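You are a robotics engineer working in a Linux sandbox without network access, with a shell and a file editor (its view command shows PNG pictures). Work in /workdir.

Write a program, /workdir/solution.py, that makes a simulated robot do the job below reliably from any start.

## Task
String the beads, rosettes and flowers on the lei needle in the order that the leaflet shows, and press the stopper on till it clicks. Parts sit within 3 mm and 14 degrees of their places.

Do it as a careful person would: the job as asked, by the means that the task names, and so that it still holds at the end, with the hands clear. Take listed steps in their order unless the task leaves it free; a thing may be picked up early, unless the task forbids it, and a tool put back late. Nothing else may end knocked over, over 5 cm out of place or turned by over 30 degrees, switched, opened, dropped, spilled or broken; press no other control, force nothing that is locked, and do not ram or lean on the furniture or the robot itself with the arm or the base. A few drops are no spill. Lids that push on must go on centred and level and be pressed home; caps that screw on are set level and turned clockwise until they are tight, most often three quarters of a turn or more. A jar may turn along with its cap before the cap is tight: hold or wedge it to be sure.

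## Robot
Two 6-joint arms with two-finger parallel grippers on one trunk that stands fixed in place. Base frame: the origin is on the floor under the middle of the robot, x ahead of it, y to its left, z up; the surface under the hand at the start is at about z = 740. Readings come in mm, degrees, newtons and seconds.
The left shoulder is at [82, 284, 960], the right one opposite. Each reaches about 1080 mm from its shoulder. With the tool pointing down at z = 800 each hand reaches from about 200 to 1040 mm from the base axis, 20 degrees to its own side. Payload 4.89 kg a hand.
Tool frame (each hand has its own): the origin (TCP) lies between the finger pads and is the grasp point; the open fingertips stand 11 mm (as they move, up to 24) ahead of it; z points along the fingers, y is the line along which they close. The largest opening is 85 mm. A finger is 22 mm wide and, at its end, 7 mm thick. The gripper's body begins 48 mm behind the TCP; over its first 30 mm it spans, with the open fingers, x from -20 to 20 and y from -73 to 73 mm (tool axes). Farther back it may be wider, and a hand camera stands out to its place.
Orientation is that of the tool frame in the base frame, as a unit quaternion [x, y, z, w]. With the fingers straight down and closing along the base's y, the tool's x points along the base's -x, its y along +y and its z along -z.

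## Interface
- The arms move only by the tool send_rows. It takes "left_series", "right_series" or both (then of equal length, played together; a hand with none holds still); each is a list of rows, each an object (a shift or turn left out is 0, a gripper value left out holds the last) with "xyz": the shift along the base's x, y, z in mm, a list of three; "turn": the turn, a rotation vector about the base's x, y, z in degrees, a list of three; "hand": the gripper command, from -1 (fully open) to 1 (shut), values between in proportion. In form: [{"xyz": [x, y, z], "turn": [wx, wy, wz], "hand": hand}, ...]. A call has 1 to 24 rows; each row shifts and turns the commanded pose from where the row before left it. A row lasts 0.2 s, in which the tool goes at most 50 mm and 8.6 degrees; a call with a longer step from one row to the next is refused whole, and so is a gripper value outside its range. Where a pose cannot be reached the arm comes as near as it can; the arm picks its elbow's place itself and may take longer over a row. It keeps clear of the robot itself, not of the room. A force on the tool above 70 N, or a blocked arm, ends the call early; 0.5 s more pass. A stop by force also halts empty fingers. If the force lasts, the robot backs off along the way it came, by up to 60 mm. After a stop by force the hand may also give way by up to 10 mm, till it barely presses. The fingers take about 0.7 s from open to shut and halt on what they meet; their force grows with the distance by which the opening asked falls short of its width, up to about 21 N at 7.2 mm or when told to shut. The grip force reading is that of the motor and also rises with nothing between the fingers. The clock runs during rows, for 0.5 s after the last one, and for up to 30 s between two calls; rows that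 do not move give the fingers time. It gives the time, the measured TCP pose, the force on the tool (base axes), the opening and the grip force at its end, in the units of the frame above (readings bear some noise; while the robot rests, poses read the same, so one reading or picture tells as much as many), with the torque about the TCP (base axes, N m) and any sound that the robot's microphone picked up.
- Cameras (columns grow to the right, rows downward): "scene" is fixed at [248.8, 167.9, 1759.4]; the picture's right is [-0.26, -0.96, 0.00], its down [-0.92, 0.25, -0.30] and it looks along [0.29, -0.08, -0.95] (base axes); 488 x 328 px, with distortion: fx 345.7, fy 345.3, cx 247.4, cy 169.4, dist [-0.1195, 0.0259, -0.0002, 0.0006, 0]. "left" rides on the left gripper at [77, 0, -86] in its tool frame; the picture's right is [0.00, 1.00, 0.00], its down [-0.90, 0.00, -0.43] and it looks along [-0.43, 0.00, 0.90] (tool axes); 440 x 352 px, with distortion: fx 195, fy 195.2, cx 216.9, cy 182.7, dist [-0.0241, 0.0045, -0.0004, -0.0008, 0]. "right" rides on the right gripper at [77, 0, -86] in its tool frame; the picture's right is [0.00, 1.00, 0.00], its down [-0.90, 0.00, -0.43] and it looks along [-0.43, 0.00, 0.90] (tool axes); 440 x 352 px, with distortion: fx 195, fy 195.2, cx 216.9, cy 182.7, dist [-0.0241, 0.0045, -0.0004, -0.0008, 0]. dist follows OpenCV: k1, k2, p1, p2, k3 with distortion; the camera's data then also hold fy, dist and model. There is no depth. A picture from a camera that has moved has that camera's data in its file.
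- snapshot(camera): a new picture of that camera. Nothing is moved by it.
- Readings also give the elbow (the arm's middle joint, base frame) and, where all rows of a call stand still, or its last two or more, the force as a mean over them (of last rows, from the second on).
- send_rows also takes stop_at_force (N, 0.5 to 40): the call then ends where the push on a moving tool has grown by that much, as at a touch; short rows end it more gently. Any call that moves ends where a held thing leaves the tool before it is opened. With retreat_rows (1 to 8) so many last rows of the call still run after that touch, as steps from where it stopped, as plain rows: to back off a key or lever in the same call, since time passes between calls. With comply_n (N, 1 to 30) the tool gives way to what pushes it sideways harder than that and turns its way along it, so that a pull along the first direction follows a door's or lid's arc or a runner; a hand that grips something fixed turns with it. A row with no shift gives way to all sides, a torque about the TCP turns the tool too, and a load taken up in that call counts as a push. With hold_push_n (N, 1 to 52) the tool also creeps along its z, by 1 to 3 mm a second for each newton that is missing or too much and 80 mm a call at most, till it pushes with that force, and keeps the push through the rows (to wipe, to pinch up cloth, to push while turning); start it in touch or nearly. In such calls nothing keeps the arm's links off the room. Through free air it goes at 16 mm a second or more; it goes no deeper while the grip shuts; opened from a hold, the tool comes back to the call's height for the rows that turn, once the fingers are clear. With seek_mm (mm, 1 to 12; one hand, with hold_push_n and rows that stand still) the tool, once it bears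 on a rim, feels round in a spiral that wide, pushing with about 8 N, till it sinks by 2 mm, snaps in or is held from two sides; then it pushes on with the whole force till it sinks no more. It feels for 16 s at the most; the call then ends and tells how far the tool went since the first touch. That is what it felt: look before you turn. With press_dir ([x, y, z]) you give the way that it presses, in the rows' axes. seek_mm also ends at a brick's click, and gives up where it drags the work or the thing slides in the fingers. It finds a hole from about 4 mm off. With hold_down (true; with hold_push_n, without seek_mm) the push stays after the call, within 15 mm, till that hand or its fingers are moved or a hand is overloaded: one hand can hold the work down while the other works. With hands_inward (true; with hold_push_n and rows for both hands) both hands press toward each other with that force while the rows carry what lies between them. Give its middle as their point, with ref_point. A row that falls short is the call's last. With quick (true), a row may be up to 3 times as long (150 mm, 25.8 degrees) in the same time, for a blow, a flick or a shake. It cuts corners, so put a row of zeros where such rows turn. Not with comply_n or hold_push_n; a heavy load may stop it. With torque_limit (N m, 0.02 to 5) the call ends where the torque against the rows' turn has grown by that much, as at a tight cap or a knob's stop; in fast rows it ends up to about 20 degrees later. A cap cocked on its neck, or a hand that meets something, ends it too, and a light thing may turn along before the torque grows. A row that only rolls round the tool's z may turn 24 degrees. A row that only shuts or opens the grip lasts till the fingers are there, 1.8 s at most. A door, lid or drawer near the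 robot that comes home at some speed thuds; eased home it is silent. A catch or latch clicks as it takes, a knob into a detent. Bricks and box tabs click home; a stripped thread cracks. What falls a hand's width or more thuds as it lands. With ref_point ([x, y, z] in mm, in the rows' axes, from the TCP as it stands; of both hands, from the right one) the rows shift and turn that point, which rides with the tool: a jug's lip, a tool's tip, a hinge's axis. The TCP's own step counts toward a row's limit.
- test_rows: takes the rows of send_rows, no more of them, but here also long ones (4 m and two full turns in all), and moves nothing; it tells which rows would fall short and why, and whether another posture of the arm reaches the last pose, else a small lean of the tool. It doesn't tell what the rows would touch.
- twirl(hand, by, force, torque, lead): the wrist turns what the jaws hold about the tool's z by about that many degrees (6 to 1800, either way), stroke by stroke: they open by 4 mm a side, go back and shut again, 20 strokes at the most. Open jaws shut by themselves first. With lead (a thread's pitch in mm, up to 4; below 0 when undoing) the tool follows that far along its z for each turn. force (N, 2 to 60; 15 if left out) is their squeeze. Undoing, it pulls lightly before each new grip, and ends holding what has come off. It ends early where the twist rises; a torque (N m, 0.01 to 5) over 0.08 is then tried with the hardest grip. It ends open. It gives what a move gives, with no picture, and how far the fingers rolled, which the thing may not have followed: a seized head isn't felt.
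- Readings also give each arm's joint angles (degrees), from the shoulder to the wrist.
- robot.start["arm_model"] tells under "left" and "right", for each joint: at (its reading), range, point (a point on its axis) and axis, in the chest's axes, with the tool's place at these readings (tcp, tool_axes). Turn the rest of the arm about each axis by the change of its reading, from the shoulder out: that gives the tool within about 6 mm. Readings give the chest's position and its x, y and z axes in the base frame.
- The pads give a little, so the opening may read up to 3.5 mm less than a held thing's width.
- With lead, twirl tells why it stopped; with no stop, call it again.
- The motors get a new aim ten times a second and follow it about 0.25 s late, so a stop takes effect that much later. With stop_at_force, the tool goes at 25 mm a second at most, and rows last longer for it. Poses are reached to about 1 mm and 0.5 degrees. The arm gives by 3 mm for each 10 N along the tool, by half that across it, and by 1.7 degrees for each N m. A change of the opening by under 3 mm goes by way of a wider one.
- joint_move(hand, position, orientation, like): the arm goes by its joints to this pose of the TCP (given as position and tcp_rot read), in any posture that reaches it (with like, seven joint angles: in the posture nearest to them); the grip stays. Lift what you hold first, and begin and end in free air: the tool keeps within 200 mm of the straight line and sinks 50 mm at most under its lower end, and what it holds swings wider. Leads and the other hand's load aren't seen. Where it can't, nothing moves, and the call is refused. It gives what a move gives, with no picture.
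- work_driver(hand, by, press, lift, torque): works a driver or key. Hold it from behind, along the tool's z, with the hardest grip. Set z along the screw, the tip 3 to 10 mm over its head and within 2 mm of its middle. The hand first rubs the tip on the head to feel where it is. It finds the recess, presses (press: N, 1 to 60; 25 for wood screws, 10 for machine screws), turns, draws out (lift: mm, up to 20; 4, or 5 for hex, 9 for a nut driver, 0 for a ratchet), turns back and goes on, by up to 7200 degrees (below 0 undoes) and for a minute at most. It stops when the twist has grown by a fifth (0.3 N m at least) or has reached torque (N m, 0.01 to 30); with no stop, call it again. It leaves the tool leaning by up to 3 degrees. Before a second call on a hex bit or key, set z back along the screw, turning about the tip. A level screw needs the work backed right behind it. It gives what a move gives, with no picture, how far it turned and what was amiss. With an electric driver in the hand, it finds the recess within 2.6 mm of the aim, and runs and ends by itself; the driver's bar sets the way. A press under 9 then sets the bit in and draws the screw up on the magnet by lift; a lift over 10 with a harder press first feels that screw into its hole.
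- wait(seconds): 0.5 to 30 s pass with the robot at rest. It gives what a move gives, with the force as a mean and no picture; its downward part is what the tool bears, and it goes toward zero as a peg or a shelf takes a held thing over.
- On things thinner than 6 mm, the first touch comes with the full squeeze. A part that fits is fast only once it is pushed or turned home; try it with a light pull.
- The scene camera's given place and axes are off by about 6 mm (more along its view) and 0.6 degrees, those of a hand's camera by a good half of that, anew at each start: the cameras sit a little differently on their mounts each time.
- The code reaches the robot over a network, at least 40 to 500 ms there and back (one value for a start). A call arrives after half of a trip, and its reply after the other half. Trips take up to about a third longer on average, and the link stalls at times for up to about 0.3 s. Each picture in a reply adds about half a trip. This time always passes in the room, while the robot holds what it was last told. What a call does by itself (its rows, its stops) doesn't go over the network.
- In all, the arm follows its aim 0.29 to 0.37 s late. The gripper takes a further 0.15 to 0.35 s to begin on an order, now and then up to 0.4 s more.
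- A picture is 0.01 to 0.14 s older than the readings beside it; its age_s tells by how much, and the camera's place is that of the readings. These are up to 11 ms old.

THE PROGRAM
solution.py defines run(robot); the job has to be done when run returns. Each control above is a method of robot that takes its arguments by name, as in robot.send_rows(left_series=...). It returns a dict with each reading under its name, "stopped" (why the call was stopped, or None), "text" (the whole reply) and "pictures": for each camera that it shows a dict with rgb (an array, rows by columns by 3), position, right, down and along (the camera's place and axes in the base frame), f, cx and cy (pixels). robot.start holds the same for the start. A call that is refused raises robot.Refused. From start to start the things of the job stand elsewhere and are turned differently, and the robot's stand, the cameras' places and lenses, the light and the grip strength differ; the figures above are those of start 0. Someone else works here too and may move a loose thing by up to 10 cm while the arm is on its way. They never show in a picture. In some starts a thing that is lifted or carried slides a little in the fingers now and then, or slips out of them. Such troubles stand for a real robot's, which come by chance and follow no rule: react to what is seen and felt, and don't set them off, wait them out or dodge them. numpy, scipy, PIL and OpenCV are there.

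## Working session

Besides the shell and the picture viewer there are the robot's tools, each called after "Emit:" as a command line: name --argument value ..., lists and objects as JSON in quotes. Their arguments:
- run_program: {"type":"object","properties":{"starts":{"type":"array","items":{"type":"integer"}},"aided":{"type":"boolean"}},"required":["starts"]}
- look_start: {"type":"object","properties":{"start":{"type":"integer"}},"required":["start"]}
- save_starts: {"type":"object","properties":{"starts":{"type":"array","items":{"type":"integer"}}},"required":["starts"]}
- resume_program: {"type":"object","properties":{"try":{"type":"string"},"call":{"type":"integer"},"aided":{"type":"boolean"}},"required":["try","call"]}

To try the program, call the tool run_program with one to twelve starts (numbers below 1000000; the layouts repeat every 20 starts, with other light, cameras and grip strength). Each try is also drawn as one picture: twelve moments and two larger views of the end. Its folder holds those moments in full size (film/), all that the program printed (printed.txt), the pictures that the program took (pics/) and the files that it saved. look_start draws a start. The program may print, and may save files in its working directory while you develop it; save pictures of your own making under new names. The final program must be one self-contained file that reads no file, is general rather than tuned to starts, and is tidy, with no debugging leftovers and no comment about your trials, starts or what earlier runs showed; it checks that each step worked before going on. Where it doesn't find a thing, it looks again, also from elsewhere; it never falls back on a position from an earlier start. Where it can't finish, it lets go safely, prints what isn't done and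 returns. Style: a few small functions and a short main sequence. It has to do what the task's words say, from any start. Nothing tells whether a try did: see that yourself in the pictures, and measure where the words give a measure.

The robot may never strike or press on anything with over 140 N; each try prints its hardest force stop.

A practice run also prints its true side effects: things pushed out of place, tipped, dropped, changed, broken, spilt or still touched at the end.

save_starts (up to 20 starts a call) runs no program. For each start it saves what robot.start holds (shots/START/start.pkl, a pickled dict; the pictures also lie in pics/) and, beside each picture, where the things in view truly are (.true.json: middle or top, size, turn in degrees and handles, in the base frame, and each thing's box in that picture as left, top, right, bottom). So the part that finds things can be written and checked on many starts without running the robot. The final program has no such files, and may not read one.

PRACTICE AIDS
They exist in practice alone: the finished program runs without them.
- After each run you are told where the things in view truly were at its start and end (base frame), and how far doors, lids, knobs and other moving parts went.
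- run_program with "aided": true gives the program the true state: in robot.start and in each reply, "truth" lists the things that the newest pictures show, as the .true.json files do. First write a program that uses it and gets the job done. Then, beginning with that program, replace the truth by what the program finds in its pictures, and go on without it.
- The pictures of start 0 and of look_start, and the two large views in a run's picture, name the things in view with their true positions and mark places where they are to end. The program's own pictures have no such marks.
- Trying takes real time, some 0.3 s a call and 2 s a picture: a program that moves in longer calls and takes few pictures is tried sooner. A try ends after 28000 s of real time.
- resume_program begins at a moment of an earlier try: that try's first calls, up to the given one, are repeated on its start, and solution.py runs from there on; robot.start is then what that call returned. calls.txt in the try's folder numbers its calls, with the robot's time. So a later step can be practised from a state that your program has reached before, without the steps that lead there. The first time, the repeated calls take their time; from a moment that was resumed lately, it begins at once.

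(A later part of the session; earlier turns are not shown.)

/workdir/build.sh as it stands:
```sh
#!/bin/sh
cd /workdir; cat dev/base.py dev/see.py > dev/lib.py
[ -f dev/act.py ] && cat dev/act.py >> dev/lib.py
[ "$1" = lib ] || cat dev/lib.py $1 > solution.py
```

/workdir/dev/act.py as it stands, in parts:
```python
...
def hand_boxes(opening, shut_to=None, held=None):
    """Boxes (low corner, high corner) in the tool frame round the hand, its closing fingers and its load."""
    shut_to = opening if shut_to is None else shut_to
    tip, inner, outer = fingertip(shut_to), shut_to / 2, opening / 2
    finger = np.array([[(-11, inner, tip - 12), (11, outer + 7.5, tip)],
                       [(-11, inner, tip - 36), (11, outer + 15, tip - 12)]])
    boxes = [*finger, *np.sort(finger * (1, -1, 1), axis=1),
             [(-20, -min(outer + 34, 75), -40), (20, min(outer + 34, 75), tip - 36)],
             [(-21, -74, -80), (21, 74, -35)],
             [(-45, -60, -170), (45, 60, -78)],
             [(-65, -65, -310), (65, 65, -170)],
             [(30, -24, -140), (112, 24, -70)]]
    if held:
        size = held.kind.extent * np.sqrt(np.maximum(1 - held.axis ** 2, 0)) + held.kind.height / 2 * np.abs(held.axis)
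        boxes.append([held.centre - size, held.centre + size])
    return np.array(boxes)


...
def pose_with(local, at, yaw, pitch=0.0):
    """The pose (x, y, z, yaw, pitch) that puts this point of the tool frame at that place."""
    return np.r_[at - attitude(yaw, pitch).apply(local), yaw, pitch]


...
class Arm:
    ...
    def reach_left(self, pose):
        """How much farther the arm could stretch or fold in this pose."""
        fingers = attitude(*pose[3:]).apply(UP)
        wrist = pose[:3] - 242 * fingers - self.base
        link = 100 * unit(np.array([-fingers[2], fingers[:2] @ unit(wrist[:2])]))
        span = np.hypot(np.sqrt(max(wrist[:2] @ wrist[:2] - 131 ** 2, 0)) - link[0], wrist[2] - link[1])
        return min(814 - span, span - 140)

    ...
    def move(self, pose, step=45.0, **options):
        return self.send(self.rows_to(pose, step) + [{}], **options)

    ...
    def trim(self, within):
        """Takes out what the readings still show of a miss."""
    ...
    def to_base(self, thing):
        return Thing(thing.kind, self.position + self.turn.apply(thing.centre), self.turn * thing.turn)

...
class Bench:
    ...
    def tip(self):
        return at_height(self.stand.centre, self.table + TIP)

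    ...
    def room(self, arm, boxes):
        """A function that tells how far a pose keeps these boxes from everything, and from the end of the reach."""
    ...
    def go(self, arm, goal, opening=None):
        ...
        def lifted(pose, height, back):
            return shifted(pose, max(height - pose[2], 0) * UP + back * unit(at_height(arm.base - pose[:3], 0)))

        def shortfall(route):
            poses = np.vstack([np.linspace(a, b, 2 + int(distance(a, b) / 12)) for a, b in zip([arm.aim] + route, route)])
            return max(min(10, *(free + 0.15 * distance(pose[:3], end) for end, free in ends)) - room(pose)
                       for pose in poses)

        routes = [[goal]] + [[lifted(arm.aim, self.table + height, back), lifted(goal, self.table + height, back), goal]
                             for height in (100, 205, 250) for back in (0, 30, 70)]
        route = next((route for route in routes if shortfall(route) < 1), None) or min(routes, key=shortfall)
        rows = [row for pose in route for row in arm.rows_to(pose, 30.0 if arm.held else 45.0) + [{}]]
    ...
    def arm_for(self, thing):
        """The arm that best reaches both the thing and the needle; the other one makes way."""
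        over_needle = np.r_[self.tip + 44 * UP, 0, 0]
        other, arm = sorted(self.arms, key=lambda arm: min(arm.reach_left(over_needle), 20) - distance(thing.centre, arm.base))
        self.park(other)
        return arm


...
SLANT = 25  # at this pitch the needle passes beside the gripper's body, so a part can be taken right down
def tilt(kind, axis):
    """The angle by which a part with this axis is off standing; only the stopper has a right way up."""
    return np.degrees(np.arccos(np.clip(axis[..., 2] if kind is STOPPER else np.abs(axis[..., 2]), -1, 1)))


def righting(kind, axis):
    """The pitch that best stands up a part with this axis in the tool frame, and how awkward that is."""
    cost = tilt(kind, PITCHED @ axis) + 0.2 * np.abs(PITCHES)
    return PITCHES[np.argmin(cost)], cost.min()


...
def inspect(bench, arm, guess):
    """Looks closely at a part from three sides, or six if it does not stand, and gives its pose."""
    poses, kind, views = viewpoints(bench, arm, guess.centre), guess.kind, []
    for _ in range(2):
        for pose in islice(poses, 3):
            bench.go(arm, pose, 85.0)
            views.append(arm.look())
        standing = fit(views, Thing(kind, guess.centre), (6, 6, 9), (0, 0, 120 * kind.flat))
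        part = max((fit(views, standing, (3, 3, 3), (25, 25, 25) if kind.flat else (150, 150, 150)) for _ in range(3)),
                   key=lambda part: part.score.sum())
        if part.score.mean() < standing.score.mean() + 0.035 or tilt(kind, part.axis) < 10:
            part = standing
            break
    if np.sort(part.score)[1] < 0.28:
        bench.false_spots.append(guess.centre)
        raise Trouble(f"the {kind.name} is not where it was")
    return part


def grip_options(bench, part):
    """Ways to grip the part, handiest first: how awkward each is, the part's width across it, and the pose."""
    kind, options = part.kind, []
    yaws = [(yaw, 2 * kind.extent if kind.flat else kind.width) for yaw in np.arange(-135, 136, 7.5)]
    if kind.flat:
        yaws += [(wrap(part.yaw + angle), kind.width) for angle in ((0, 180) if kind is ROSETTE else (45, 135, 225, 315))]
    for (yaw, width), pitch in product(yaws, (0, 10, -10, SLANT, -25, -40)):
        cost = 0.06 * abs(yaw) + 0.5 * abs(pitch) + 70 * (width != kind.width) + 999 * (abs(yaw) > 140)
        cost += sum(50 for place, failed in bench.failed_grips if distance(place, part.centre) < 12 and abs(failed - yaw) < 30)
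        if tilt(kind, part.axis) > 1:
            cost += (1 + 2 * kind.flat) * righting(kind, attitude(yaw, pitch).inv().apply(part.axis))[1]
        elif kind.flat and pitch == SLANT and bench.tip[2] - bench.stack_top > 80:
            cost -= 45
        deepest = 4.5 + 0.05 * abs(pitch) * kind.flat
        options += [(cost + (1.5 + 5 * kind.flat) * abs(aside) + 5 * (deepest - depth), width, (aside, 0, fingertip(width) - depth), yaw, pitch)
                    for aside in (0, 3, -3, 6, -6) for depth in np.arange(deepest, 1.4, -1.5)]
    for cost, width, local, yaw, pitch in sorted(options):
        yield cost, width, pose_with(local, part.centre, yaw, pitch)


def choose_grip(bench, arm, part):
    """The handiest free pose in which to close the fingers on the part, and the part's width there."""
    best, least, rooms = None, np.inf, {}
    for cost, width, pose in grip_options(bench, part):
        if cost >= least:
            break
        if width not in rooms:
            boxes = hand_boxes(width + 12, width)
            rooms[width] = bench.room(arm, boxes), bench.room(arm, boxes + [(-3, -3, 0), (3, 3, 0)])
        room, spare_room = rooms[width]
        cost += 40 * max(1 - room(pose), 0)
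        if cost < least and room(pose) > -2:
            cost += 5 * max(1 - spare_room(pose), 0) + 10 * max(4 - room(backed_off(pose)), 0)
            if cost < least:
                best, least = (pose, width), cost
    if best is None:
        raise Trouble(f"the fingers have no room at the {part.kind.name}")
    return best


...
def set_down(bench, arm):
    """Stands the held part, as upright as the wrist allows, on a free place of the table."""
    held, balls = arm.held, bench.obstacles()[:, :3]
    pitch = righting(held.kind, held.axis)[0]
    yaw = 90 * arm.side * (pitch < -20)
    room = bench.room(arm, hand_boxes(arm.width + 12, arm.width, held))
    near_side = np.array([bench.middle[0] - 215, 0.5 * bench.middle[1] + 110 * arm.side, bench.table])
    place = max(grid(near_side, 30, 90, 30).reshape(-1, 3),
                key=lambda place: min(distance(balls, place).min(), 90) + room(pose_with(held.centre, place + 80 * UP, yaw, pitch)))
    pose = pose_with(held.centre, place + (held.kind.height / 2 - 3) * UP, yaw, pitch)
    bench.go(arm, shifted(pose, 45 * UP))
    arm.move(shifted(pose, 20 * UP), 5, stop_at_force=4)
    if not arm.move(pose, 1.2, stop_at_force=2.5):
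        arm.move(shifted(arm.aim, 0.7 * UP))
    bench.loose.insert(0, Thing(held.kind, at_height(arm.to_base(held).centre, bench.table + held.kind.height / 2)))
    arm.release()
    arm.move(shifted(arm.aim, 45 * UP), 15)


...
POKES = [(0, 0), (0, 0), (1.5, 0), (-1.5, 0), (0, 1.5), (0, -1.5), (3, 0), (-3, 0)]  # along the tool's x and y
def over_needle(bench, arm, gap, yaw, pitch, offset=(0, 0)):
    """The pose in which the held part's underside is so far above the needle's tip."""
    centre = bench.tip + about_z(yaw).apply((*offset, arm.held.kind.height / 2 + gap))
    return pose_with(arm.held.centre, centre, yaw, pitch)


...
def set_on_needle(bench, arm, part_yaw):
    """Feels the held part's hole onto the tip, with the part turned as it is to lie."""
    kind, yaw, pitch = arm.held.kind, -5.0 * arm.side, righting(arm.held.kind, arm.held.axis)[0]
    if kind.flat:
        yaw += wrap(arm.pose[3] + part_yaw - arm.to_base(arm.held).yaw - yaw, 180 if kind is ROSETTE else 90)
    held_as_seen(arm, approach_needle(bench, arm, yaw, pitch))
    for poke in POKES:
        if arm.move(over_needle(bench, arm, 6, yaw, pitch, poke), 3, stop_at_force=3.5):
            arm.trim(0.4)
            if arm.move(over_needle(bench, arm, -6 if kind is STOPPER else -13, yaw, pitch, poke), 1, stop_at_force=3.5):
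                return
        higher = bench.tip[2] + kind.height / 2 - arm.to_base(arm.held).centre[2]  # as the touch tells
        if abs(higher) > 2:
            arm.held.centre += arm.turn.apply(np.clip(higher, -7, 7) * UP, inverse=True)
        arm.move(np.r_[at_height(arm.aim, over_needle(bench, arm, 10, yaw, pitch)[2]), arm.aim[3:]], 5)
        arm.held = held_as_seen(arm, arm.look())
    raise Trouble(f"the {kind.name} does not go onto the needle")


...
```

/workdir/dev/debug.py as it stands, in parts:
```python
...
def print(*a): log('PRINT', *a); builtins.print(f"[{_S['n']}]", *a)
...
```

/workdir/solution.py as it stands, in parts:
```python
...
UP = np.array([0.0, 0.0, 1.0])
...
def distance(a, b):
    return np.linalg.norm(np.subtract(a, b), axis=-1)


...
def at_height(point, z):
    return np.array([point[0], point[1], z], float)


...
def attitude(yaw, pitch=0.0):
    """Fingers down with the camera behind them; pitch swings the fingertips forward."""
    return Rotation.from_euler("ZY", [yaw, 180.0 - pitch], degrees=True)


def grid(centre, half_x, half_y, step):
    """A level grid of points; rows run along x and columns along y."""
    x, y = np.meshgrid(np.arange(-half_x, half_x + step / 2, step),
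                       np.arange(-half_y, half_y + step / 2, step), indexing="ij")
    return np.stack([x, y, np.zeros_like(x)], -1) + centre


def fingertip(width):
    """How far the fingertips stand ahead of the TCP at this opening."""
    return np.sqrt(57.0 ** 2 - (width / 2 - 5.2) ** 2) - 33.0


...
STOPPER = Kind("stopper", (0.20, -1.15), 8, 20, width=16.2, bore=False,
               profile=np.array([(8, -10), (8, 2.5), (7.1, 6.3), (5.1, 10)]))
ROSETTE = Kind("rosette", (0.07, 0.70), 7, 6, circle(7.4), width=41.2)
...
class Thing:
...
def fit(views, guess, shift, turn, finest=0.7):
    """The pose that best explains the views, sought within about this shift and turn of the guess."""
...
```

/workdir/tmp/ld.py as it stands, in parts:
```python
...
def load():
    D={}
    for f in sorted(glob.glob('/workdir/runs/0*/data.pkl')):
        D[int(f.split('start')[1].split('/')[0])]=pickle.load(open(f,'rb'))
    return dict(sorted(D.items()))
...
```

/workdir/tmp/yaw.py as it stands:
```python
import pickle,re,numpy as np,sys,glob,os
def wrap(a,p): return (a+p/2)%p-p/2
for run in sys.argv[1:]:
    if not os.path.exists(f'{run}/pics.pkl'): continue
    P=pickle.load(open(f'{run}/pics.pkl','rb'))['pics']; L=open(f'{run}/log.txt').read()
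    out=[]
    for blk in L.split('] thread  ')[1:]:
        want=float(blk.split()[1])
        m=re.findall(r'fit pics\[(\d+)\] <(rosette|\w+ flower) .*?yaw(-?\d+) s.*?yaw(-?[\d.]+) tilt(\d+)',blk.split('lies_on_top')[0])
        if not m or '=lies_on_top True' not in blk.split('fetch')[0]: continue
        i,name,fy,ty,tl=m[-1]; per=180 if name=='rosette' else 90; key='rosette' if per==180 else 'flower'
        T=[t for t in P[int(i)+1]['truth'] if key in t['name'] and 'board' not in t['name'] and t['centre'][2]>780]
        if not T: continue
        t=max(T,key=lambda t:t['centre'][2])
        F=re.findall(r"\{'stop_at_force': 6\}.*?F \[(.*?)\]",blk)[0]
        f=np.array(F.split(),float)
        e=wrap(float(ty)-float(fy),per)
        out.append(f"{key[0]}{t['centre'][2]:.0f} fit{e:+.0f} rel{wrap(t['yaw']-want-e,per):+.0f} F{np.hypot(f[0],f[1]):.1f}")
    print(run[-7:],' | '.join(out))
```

Emit:
resume_program --try "015_start22" --call 599 --aided true

```text
start 22: the program ran to its end; ended at 1122 s after 10 calls; force stops 0; side effects: none; picture: runs/016_start22/film.png
truly, at the start (base frame, mm): glass bead middle [906.0, 312.0, 748.0], turned -77.0 degrees; ribbon rosette middle [820.0, 199.0, 762.0], turned -73.0 degrees; lei flower middle [711.0, -266.0, 761.0], turned -60.0 degrees; pearl bead middle [691.0, 5.0, 750.0], turned -18.0 degrees; ribbon rosette middle [820.0, 291.0, 762.0], turned -22.0 degrees; lei flower middle [817.0, -188.0, 761.0], turned -9.0 degrees; glass bead middle [856.0, 86.0, 757.0], turned -83.0 degrees; ribbon rosette middle [720.0, 199.0, 762.0], turned 29.0 degrees; lei flower middle [717.0, -181.0, 761.0], turned 42.0 degrees; pearl bead middle [607.0, 84.0, 747.0], turned -178.0 degrees;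 ribbon rosette middle [720.0, 291.0, 762.0], turned 80.0 degrees; lei flower middle [811.0, -273.0, 761.0], turned 93.0 degrees; glass bead middle [832.0, 33.0, 750.0], turned -38.0 degrees; needle stopper middle [852.0, -109.0, 761.0], turned 104.0 degrees; strand petal board middle [766.0, -202.0, 751.0], turned -94.0 degrees; lei needle stand middle [760.0, 10.0, 820.0], turned -90.0 degrees
truly, at the end (base frame, mm): ribbon rosette middle [759.0, 11.0, 835.0], turned 0.0 degrees; lei flower middle [760.0, 10.0, 791.0], turned 1.0 degrees; ribbon rosette middle [760.0, 10.0, 860.0], turned 44.0 degrees; lei flower middle [760.0, 10.0, 816.0], turned -44.0 degrees; glass bead middle [760.0, 10.0, 875.0], turned -118.0 degrees; ribbon rosette middle [760.0, 10.0, 786.0], turned -89.0 degrees; lei flower middle [760.0, 10.0, 841.0], turned 90.0 degrees; ribbon rosette middle [759.0, 11.0, 811.0], turned -44.0 degrees; lei flower middle [759.0, 9.0, 865.0], turned 133.0 degrees; needle stopper middle [759.0, 10.0, 895.0], turned 86.0 degrees; lei needle stand middle [759.0, 10.0, 820.0], turned -90.0 degrees; strand cutting mat middle [770.0, 10.0, 741.0], turned -90.0 degrees; strand rosette board middle [769.0, 214.0, 751.0], turned -90.0 degrees; strand petal board middle [766.0, -202.0, 751.0], turned -94.0 degrees; strand leaflet middle [1031.0, 69.0, 873.0], turned -91.0 degrees
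```

```bash
cd /workdir; cut -c1-330 runs/016_start22/log.txt; cat runs/016_start22/printed.txt | tail -5
```

```text
[   0    0.0] press_home  0
[   1 1104.1]     > r 11  [ 659.1 -398.7  970.8] F [-0.4 -0.7  0.7] w 27.7 0.0 
[   2 1108.4]     > l 16  [759.8   9.6 936.1] F [-0.2 -0.2  0.2] w 28.3 0.1 
[   3 1111.1]     > l 9 {'stop_at_force': 4} [760.    9.7 913.6] F [ 0.1 -0.4  0.2] w 28.3 0.1 
[   4 1112.9]     > l 2  [760.    9.7 913.8] F [-0.6  0.   0.6] w 16.6 44.5 
[   5 1116.9]     > l 15 {'stop_at_force': 22} [760.    9.5 913.1] F [-2.1  2.1 14.9] w 16.4 45.2  heard: snap
[   6 1119.5]     > l 2  [759.9   9.6 913.3] F [-0.1 -0.6  0.8] w 28.5 0.0 
[   7 1121.0]     > l 3  [759.7   9.8 939.2] F [ 0.3 -0.7 -0.4] w 28.5 0.0 
[   8 1121.0] [{'name': 'needle stopper', 'centre': [759.0, 10.0, 895.0], 'size': [16.0, 16.0, 20.0], 'yaw': 86.0, 'tilt': 0, 'foot_top_z': [885.0, 905.0]}, {'name': 'lei needle stand', 'centre': [759.0, 10.0, 820.0], 'size': [84.0, 84.0, 153.0], 'yaw': -90.0, 'tilt': 0, 'foot_top_z': [743.0, 896.0]}]
[   8 1121.0] press_home  1
[   9 1121.0] [{'name': 'needle stopper', 'centre': [759.0, 10.0, 895.0], 'size': [16.0, 16.0, 20.0], 'yaw': 86.0, 'tilt': 0, 'foot_top_z': [885.0, 905.0]}, {'name': 'lei needle stand', 'centre': [759.0, 10.0, 820.0], 'size': [84.0, 84.0, 153.0], 'yaw': -90.0, 'tilt': 0, 'foot_top_z': [743.0, 896.0]}]
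[   9 1121.0] press_home  2
[  10 1121.0] [{'name': 'needle stopper', 'centre': [759.0, 10.0, 895.0], 'size': [16.0, 16.0, 20.0], 'yaw': 86.0, 'tilt': 0, 'foot_top_z': [885.0, 905.0]}, {'name': 'lei needle stand', 'centre': [759.0, 10.0, 820.0], 'size': [84.0, 84.0, 153.0], 'yaw': -90.0, 'tilt': 0, 'foot_top_z': [743.0, 896.0]}]
[  10 1121.0] cpu 0.44600566799999997 rss 189
```

```bash
cd /workdir; ./build.sh dev/debug.py
for f in 015_start22 015_start23; do grep -v "   >" runs/$f/log.txt | grep -B3 "PRINT Trying again: the .* not where" | cut -c1-200; grep "=stock" runs/$f/log.txt | sed 's/ ax\[0. 0. 1.\] yaw0//g' | grep -o "^\[[^]]*\]\|<\(glass\|pearl\|stopper\)[^>]*>" | tr '\n' ' ' ; echo; done
python - <<'E'
import pickle
for r,key in (('015_start22','glass'),('015_start23','stopper')):
    P=pickle.load(open(f'runs/{r}/pics.pkl','rb'))['pics']; seen=set()
    for p in P:
        for t in p['truth']:
            k=tuple(round(x/4) for x in t['centre'][:2])
            if key in t['name'] and t['centre'][2]<765 and k not in seen: seen.add(k); print(r,p['id'],p['call'],t['centre'],t['tilt'])
E
```

```text
[  56   98.2]  =held <glass bead [ 6.34  0.   18.42] ax[-0.89  0.24  0.38] yaw-84 s0.0>
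[  56   98.2]  set_down  left
[  62  112.7]  inspect  left <glass bead [522.52 145.69 746.85] ax[0. 0. 1.] yaw0 s0.0>
[  74  133.4] PRINT Trying again: the glass bead is not where it was.
--
[ 474  873.8]  =held <glass bead [ 6.24  0.   19.67] ax[-0.94 -0.02  0.34] yaw-70 s0.0>
[ 474  873.8]  set_down  left
[ 481  891.7]  inspect  left <glass bead [521.7   27.02 746.85] ax[0. 0. 1.] yaw0 s0.0>
[ 493  910.4] PRINT Trying again: the glass bead is not where it was.
[  36   36.0] <glass bead [903.5  312.5  751.85] s0.19> <glass bead [829.5   34.5  751.85] s0.1> <glass bead [857.5   84.5  751.85] s0.1> <pearl bead [689.5    4.5  751.85] s0.55> <pearl bead [605.5   88.5  751.85] s0.11> <stopper [ 853.5  -107.5   751.85] s0.09> [  90  151.8] <glass bead [521.5  180.5  751.85] s0.19> <glass bead [829.5   34.5  751.85] s0.11> <glass bead [857.5   84.5  751.85] s0.1> <pearl bead [689.5    6.5  751.85] s0.62> <pearl bead [603.5   84.5  751.85] s0.09> <stopper [ 855.5  -105.5   751.85] s0.1> [ 509  929.2] <glass bead [527.5   72.5  751.85] s0.18> <stopper [ 853.5  -107.5   751.85] s0.11> 
[ 500  944.5]  =lies_on_top True
[ 500  944.5] fetch  stopper
[ 500  944.5]  inspect  left <stopper [421.5  208.5  751.85] ax[0. 0. 1.] yaw0 s0.13>
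[ 512  966.0] PRINT Trying again: the stopper is not where it was.
[  30   33.7] <glass bead [421.5  348.5  751.85] s0.21> <glass bead [449.5  170.5  751.85] s0.12> <glass bead [481.5  114.5  751.85] s0.1> <pearl bead [ 605.5  -245.5   751.85] s0.15> <pearl bead [ 413.5  -151.5   751.85] s0.13> <stopper [421.5  208.5  751.85] s0.13> [ 528  985.8] <stopper [397.5  256.5  751.85] s0.14> 
015_start22 0 2 [906.0, 312.0, 748.0] 90
015_start22 0 2 [856.0, 86.0, 757.0] 0
015_start22 0 2 [832.0, 33.0, 750.0] 0
015_start22 31 64 [520.0, 178.0, 747.0] 0
015_start22 132 409 [853.0, 78.0, 748.0] 90
015_start22 151 483 [528.0, 72.0, 748.0] 90
015_start22 175 541 [523.0, 31.0, 747.0] 180
015_start23 0 2 [422.0, 206.0, 750.0] 0
015_start23 74 238 [397.0, 254.0, 750.0] 0
```

```bash
cd /workdir && awk '/^\[  (4[5-9]|5[0-9]|6[0-3]) /' runs/015_start22/log.txt | cut -c1-200; awk '/^\[ (47[3-9]|48[0-2]|52[0-9]|53[0-9]|540) /' runs/015_start22/log.txt | cut -c1-200; grep -h -A9 "set_down" runs/01[34]*/log.txt | grep "inspect" | cut -c1-190 | head -30
```

```text
[  46   79.9]      > l 17  [931.3 411.8 795.4] F [0.  0.8 0.1] w 85.2 0.1 
[  48   82.1]      > l 4  [898.7 322.4 819.8] F [ 1.4 -0.4 -0.2] w 85.2 0.1 
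[  49   82.1]  =inspect pics[24, 25, 26, 27, 28, 29] <glass bead [904.25 312.55 747.56] ax[ 0.94  0.25 -0.22] yaw-87 s[0.77 0.62 0.83 0.7  0.66 0.55]> TRUE err[-1.75  0.55 -0.44] yaw-77.0 tilt90 gain 
[  49   82.1]  pick  left <glass bead [904.25 312.55 747.56] ax[ 0.94  0.25 -0.22] yaw-87 s[0.77 0.62 0.83 0.7  0.66 0.55]>
[  49   82.1]   =choose_grip [[906.79 312.55 767.71   0.    10.  ],17.2]
[  50   88.5]      > l 16  [901.7 311.8 798.8] F [-0.3 -0.2  0. ] w 29.4 0.0 
[  51   90.1]      > l 3  [904.3 312.  780.7] F [0.4 0.  0.2] w 29.4 0.1 
[  52   90.1]   fit pics[30] <glass bead [905.06 312.87 747.56] ax[ 0.94  0.25 -0.22] yaw-87 s[0.89]> d [0.82 0.32 0.  ] TRUE err[-0.94  0.87 -0.44] yaw-77.0 tilt90
[  53   92.8]      > l 6 {'stop_at_force': 4} [907.3 312.  766.8] F [0.2 0.2 0.3] w 29.4 0.1 
[  54   94.6]      > l 2  [907.3 312.1 766.8] F [-0.1 -0.4 -0.6] w 17.8 44.5 
[  55   96.4]      > l 4  [907.2 312.  780.9] F [ 0.7  0.  -0.1] w 17.8 44.9 
[  56   98.2]      > l 4  [901.7 312.1 806.5] F [ 0.5 -0.1  0. ] w 17.8 44.8 
[  56   98.2]  =held <glass bead [ 6.34  0.   18.42] ax[-0.89  0.24  0.38] yaw-84 s0.0>
[  56   98.2]  set_down  left
[  57  103.4]      > l 21  [522.4 164.7 791.2] F [ 0.7 -0.4 -0.2] w 17.8 44.5 
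[  58  105.6]      > l 6 {'stop_at_force': 4} [522.5 164.7 767.1] F [-0.1  0.5  0.6] w 17.8 44.8 
[  59  107.7]      > l 18 {'stop_at_force': 2.5} [522.4 164.5 761.8] F [-1.4  0.3  0.4] w 17.8 44.9 STOP stopped in row 7 (left hand): the force on the tool changed 
[  60  109.1]      > l 2  [522.5 164.8 762.5] F [-0.4  0.7 -1.2] w 17.8 45.1 
[  61  110.9]      > l 2  [522.5 164.8 762.5] F [-0.2 -0.3  0.2] w 30.2 0.1 
[  62  112.7]      > l 4  [521.8 164.1 807.6] F [-0.4  0.3  0.3] w 30.2 0.0 
[  62  112.7]  inspect  left <glass bead [522.52 145.69 746.85] ax[0. 0. 1.] yaw0 s0.0>
[  63  116.6]      > l 14  [595.  219.2 790.6] F [0.  0.7 0.1] w 85.2 0.0 
[ 473  872.0]      > l 4  [852.7  75.8 782. ] F [-1.6 -0.3 -0.1] w 17.0 45.0 
[ 474  873.8]      > l 4  [852.6  82.3 807.3] F [-0.7  0.4 -0.3] w 17.0 45.5 
[ 474  873.8]  =held <glass bead [ 6.24  0.   19.67] ax[-0.94 -0.02  0.34] yaw-70 s0.0>
[ 474  873.8]  set_down  left
[ 475  879.7]      > l 24  [527.5  68.8 840.2] F [-1.   0.6  0.5] w 17.0 44.6 
[ 476  881.9]      > l 6  [521.6  47.5 794. ] F [-1.5  0.1 -1.1] w 17.0 44.5 
[ 477  884.0]      > l 6 {'stop_at_force': 4} [522.   47.5 768.9] F [ 0.  -0.2  0.1] w 17.0 44.4 
[ 478  886.6]      > l 18 {'stop_at_force': 2.5} [521.9  47.4 761.5] F [ 0.4 -0.3  1.4] w 17.0 44.9 STOP stopped in row 9 (left hand): the force on the tool changed 
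[ 479  888.0]      > l 2  [521.8  47.2 762.6] F [0.1 0.2 0. ] w 17.0 44.9 
[ 480  889.9]      > l 2  [521.8  47.2 762.7] F [-0.4 -1.1 -0.1] w 29.0 0.1 
[ 481  891.7]      > l 4  [520.7  47.6 807.1] F [ 0.1 -0.3  0.1] w 29.0 0.0 
[ 481  891.7]  inspect  left <glass bead [521.7   27.02 746.85] ax[0. 0. 1.] yaw0 s0.0>
[ 482  895.6]      > l 14  [593.8  26.8 790.8] F [0.5 0.6 0.3] w 85.1 0.0 
[ 521  957.7]      > l 10  [626.3  44.5 794.6] F [-0.5 -0.8  0.1] w 85.1 0.2 
[ 523  960.3]      > l 6  [584.1 117.4 798.1] F [ 0.3 -0.3  0.9] w 85.1 0.0 
[ 524  960.3]  =inspect pics[168, 169, 170, 171, 172, 173] <glass bead [526.64  72.24 747.85] ax[ 0.57  0.82 -0.08] yaw-44 s[0.62 0.83 0.6  0.68 0.63 0.84]> TRUE err[-1.36  0.24 -0.15] yaw149.0 tilt90
[ 524  960.3]  pick  left <glass bead [526.64  72.24 747.85] ax[ 0.57  0.82 -0.08] yaw-44 s[0.62 0.83 0.6  0.68 0.63 0.84]>
[ 524  960.3]   =choose_grip [[524.59  69.57 766.96  52.5   10.  ],17.2]
[ 525  966.8]      > l 15  [520.4  64.5 796.5] F [-0.1  0.4  0.3] w 28.6 0.0 
[ 526  968.3]      > l 3  [521.6  67.  778.9] F [-0.5  0.   0.1] w 28.6 0.0 
[ 527  969.7]      > l 2  [523.5  66.9 780.6] F [ 0.7 -0.5  0.8] w 28.6 0.0 
[ 528  971.1]      > l 2  [523.5  68.  781. ] F [ 0.3  0.3 -0.2] w 28.6 0.1 
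[ 529  971.1]   fit pics[174] <glass bead [526.85  72.08 747.85] ax[ 0.57  0.82 -0.08] yaw-44 s[0.81]> d [ 0.21 -0.16  0.  ] TRUE err[-1.15  0.08 -0.15] yaw149.0 tilt90
[ 530  973.8]      > l 6 {'stop_at_force': 4} [524.6  69.7 766.7] F [ 0.5  1.2 -0.9] w 28.6 0.0 
[ 531  975.7]      > l 2  [524.5  69.7 766.7] F [-0.7 -0.3 -0.5] w 17.3 44.7 
[ 532  977.5]      > l 4  [524.2  69.8 780.7] F [0.5 0.  0. ] w 17.3 44.9 
[ 533  979.2]      > l 4  [521.9  65.6 806. ] F [-0.3 -0.3  0.8] w 17.3 44.6 
[ 533  979.2]  =held <glass bead [ 0.15  0.   19.14] ax[-0.96  0.05  0.26] yaw-64 s0.0>
[ 533  979.2]  set_down  left
[ 534  982.4]      > l 11  [522.3  43.5 798.5] F [-0.5  0.4  0.2] w 17.3 44.9 
[ 535  984.6]      > l 6 {'stop_at_force': 4} [522.4  43.4 773.3] F [ 0.5 -1.2  0.4] w 17.3 44.7 
[ 536  987.9]      > l 18 {'stop_at_force': 2.5} [522.2  44.1 761.6] F [ 0.6 -0.8  0.6] w 17.3 44.7 STOP stopped in row 13 (left hand): the force on the tool changed
[ 537  989.2]      > l 2  [522.3  44.  762.6] F [-0.4 -0.2  0.1] w 17.3 44.5 
[ 538  991.0]      > l 2  [522.3  44.  762.7] F [-1.1  0.  -0.2] w 30.3 0.1 
[ 539  992.8]      > l 4  [522.1  43.2 807.7] F [ 0.3 -0.1 -0.2] w 30.3 0.1 
[ 539  992.8]  inspect  left <glass bead [522.31  27.34 746.85] ax[0. 0. 1.] yaw0 s0.0>
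[ 540  996.7]      > l 14  [594.7  27.  790.4] F [-0.4 -0.7  0.3] w 85.0 0.0 
[ 487  815.3]  inspect  right <stopper [354.34 -71.4  750.3 ] ax[0. 0. 1.] yaw0 s1.0>
[  63  112.4]  inspect  left <glass bead [523.9  146.43 746.85] ax[0. 0. 1.] yaw0 s1.0>
[ 342  546.0]  inspect  right <pearl bead [ 519.79 -166.64  747.  ] ax[0. 0. 1.] yaw0 s1.0>
[ 237  449.9]  inspect  left <glass bead [425.49  78.14 747.  ] ax[0. 0. 1.] yaw0 s1.0>
[  62  111.1]  inspect  left <glass bead [434.99  23.42 747.15] ax[0. 0. 1.] yaw0 s1.0>
[ 259  391.4]  inspect  right <glass bead [408.44  -1.42 746.95] ax[0. 0. 1.] yaw0 s1.0>
[ 286  431.6]  inspect  right <glass bead [ 409.68 -221.08  746.95] ax[0. 0. 1.] yaw0 s1.0>
[ 470  755.8]  inspect  right <stopper [ 468.55 -166.59  749.95] ax[0. 0. 1.] yaw0 s1.0>
[  64   98.1]  inspect  left <glass bead [519.97  27.84 746.85] ax[0. 0. 1.] yaw0 s1.0>
```

```bash
cd /workdir && python - <<'E'
s=open('dev/act.py').read()
a=s.index("def grip_options"); b=s.index("def choose_grip")
s=s[:a]+'''def grip_options(bench, part):
    """Ways to grip the part, handiest first: how awkward each is, the part's width across it, and the pose."""
    kind, options = part.kind, []
    yaws = [(yaw, 2 * kind.extent if kind.flat else kind.width) for yaw in np.arange(-135, 136, 7.5)]
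    if kind.flat:
        narrow = (0, 180) if kind is ROSETTE else (45, 135, 225, 315)
        yaws += [(wrap(part.yaw + angle), kind.width) for angle in narrow]
    failed = [yaw for place, yaw in bench.failed_grips if distance(place, part.centre) < 12]
    for (yaw, width), pitch in product(yaws, (0, 10, -10, SLANT, -25, -40)):
        cost = 0.06 * abs(yaw) + 0.5 * abs(pitch) + 70 * (width != kind.width) + 999 * (abs(yaw) > 140)
        cost += sum(50 for other in failed if abs(other - yaw) < 30)
        standing_pitch, deepest = 0, 4.5 + 0.05 * abs(pitch) * kind.flat
        if tilt(kind, part.axis) > 1:
            standing_pitch, awkward = righting(kind, attitude(yaw, pitch).inv().apply(part.axis))
            cost += (1 + 2 * kind.flat) * awkward
        elif kind.flat and pitch == SLANT and bench.tip[2] - bench.stack_top > 80:
            cost -= 45
        for aside, depth in product((0, 3, -3, 6, -6), np.arange(deepest, 1.4, -1.5)):
            off_centre = (1.5 + 5 * kind.flat) * abs(aside) + 5 * (deepest - depth)
            fall = -aside * np.sin(np.radians(standing_pitch))  # when it is set down, as a finger lands first
            options.append((cost + off_centre + 3 * fall, width, (aside, 0, fingertip(width) - depth), yaw, pitch))
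    for cost, width, local, yaw, pitch in sorted(options):
        yield cost, width, pose_with(local, part.centre, yaw, pitch)


'''+s[b:]
def rep(a,b):
    global s
    assert s.count(a)==1,a
    s=s.replace(a,b)
rep('''        size = held.kind.extent * np.sqrt(np.maximum(1 - held.axis ** 2, 0)) + held.kind.height / 2 * np.abs(held.axis)
''','''        size = held.kind.extent * np.sqrt(np.abs(1 - held.axis ** 2)) + held.kind.height / 2 * np.abs(held.axis)
''')
rep('''            poses = np.vstack([np.linspace(a, b, 2 + int(distance(a, b) / 12)) for a, b in zip([arm.aim] + route, route)])
            return max(min(10, *(free + 0.15 * distance(pose[:3], end) for end, free in ends)) - room(pose)
                       for pose in poses)

        routes = [[goal]] + [[lifted(arm.aim, self.table + height, back), lifted(goal, self.table + height, back), goal]
                             for height in (100, 205, 250) for back in (0, 30, 70)]
''','''            legs = [np.linspace(a, b, 2 + int(distance(a, b) / 12)) for a, b in zip([arm.aim] + route, route)]
            return max(min(10, *(free + 0.15 * distance(pose[:3], end) for end, free in ends)) - room(pose)
                       for pose in np.vstack(legs))

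        routes = [[goal]] + [[lifted(arm.aim, height, back), lifted(goal, height, back), goal]
                             for height in self.table + np.array([100, 205, 250]) for back in (0, 30, 70)]
''')
rep('''        other, arm = sorted(self.arms, key=lambda arm: min(arm.reach_left(over_needle), 20) - distance(thing.centre, arm.base))
''','''        other, arm = sorted(self.arms,
                            key=lambda arm: min(arm.reach_left(over_needle), 20) - distance(thing.centre, arm.base))
''')
rep('''        part = max((fit(views, standing, (3, 3, 3), (25, 25, 25) if kind.flat else (150, 150, 150)) for _ in range(3)),
                   key=lambda part: part.score.sum())
''','''        leaning = [fit(views, standing, (3, 3, 3), 25 if kind.flat else 150) for _ in range(3)]
        part = max(leaning, key=lambda part: part.score.sum())
''')
rep('''    place = max(grid(near_side, 30, 90, 30).reshape(-1, 3),
                key=lambda place: min(distance(balls, place).min(), 90) + room(pose_with(held.centre, place + 80 * UP, yaw, pitch)))
''','''
    def freedom(place):
        return min(distance(balls, place).min(), 90) + room(pose_with(held.centre, place + 80 * UP, yaw, pitch))

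    place = max(grid(near_side, 30, 90, 30).reshape(-1, 3), key=freedom)
''')
rep('''    bench.loose.insert(0, Thing(held.kind, at_height(arm.to_base(held).centre, bench.table + held.kind.height / 2)))
''','''    bench.loose.insert(0, Thing(held.kind, place + held.kind.height / 2 * UP))
''')
rep('''    for poke in POKES:
        if arm.move(over_needle(bench, arm, 6, yaw, pitch, poke), 3, stop_at_force=3.5):
            arm.trim(0.4)
            if arm.move(over_needle(bench, arm, -6 if kind is STOPPER else -13, yaw, pitch, poke), 1, stop_at_force=3.5):
''','''    depth = 6 if kind is STOPPER else 13
    for poke in POKES:
        if arm.move(over_needle(bench, arm, 6, yaw, pitch, poke), 3, stop_at_force=3.5):
            arm.trim(0.4)
            if arm.move(over_needle(bench, arm, -depth, yaw, pitch, poke), 1, stop_at_force=3.5):
''')
open('dev/act.py','w').write(s)
E
./build.sh; awk 'length>120{print FILENAME": "FNR": "length}' solution.py; python -m pyflakes solution.py 2>&1 | head; ./build.sh dev/debug.py; cd tmp;  timeout 500 python plan2.py 20 22 23 24 25 27 28 29 31 32 34 36 39 2>&1 | grep -o "^[0-9]*\|[a-z]*L[^ ]* [^ ]*\|!!.*" | tr '\n' ' '; cat yaw.py | head -0
```

```text
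python3.13: No module named pyflakes
20 glL y-98p0a-6d4.5r4 22 glL y0p10a3d4.5r2 stL y15p0a0d4.5r5 23 peL y8p-10a0d4.5r2 24 glL y0p10a3d4.5r2 peL y90p0a6d4.5r2 25 glL y0p0a-6d4.5r3 27 peL y0p0a6d4.5r2 28 glL y-8p0a-6d4.5r4 29 stL y82p10a6d4.5r1 31 glL y-75p0a6d4.5r2 32 glL y0p0a6d4.5r2 34 stL y98p0a-6d4.5r4 36 stL y-22p0a3d4.5r4 39 glL y38p0a-6d4.5r4 
```

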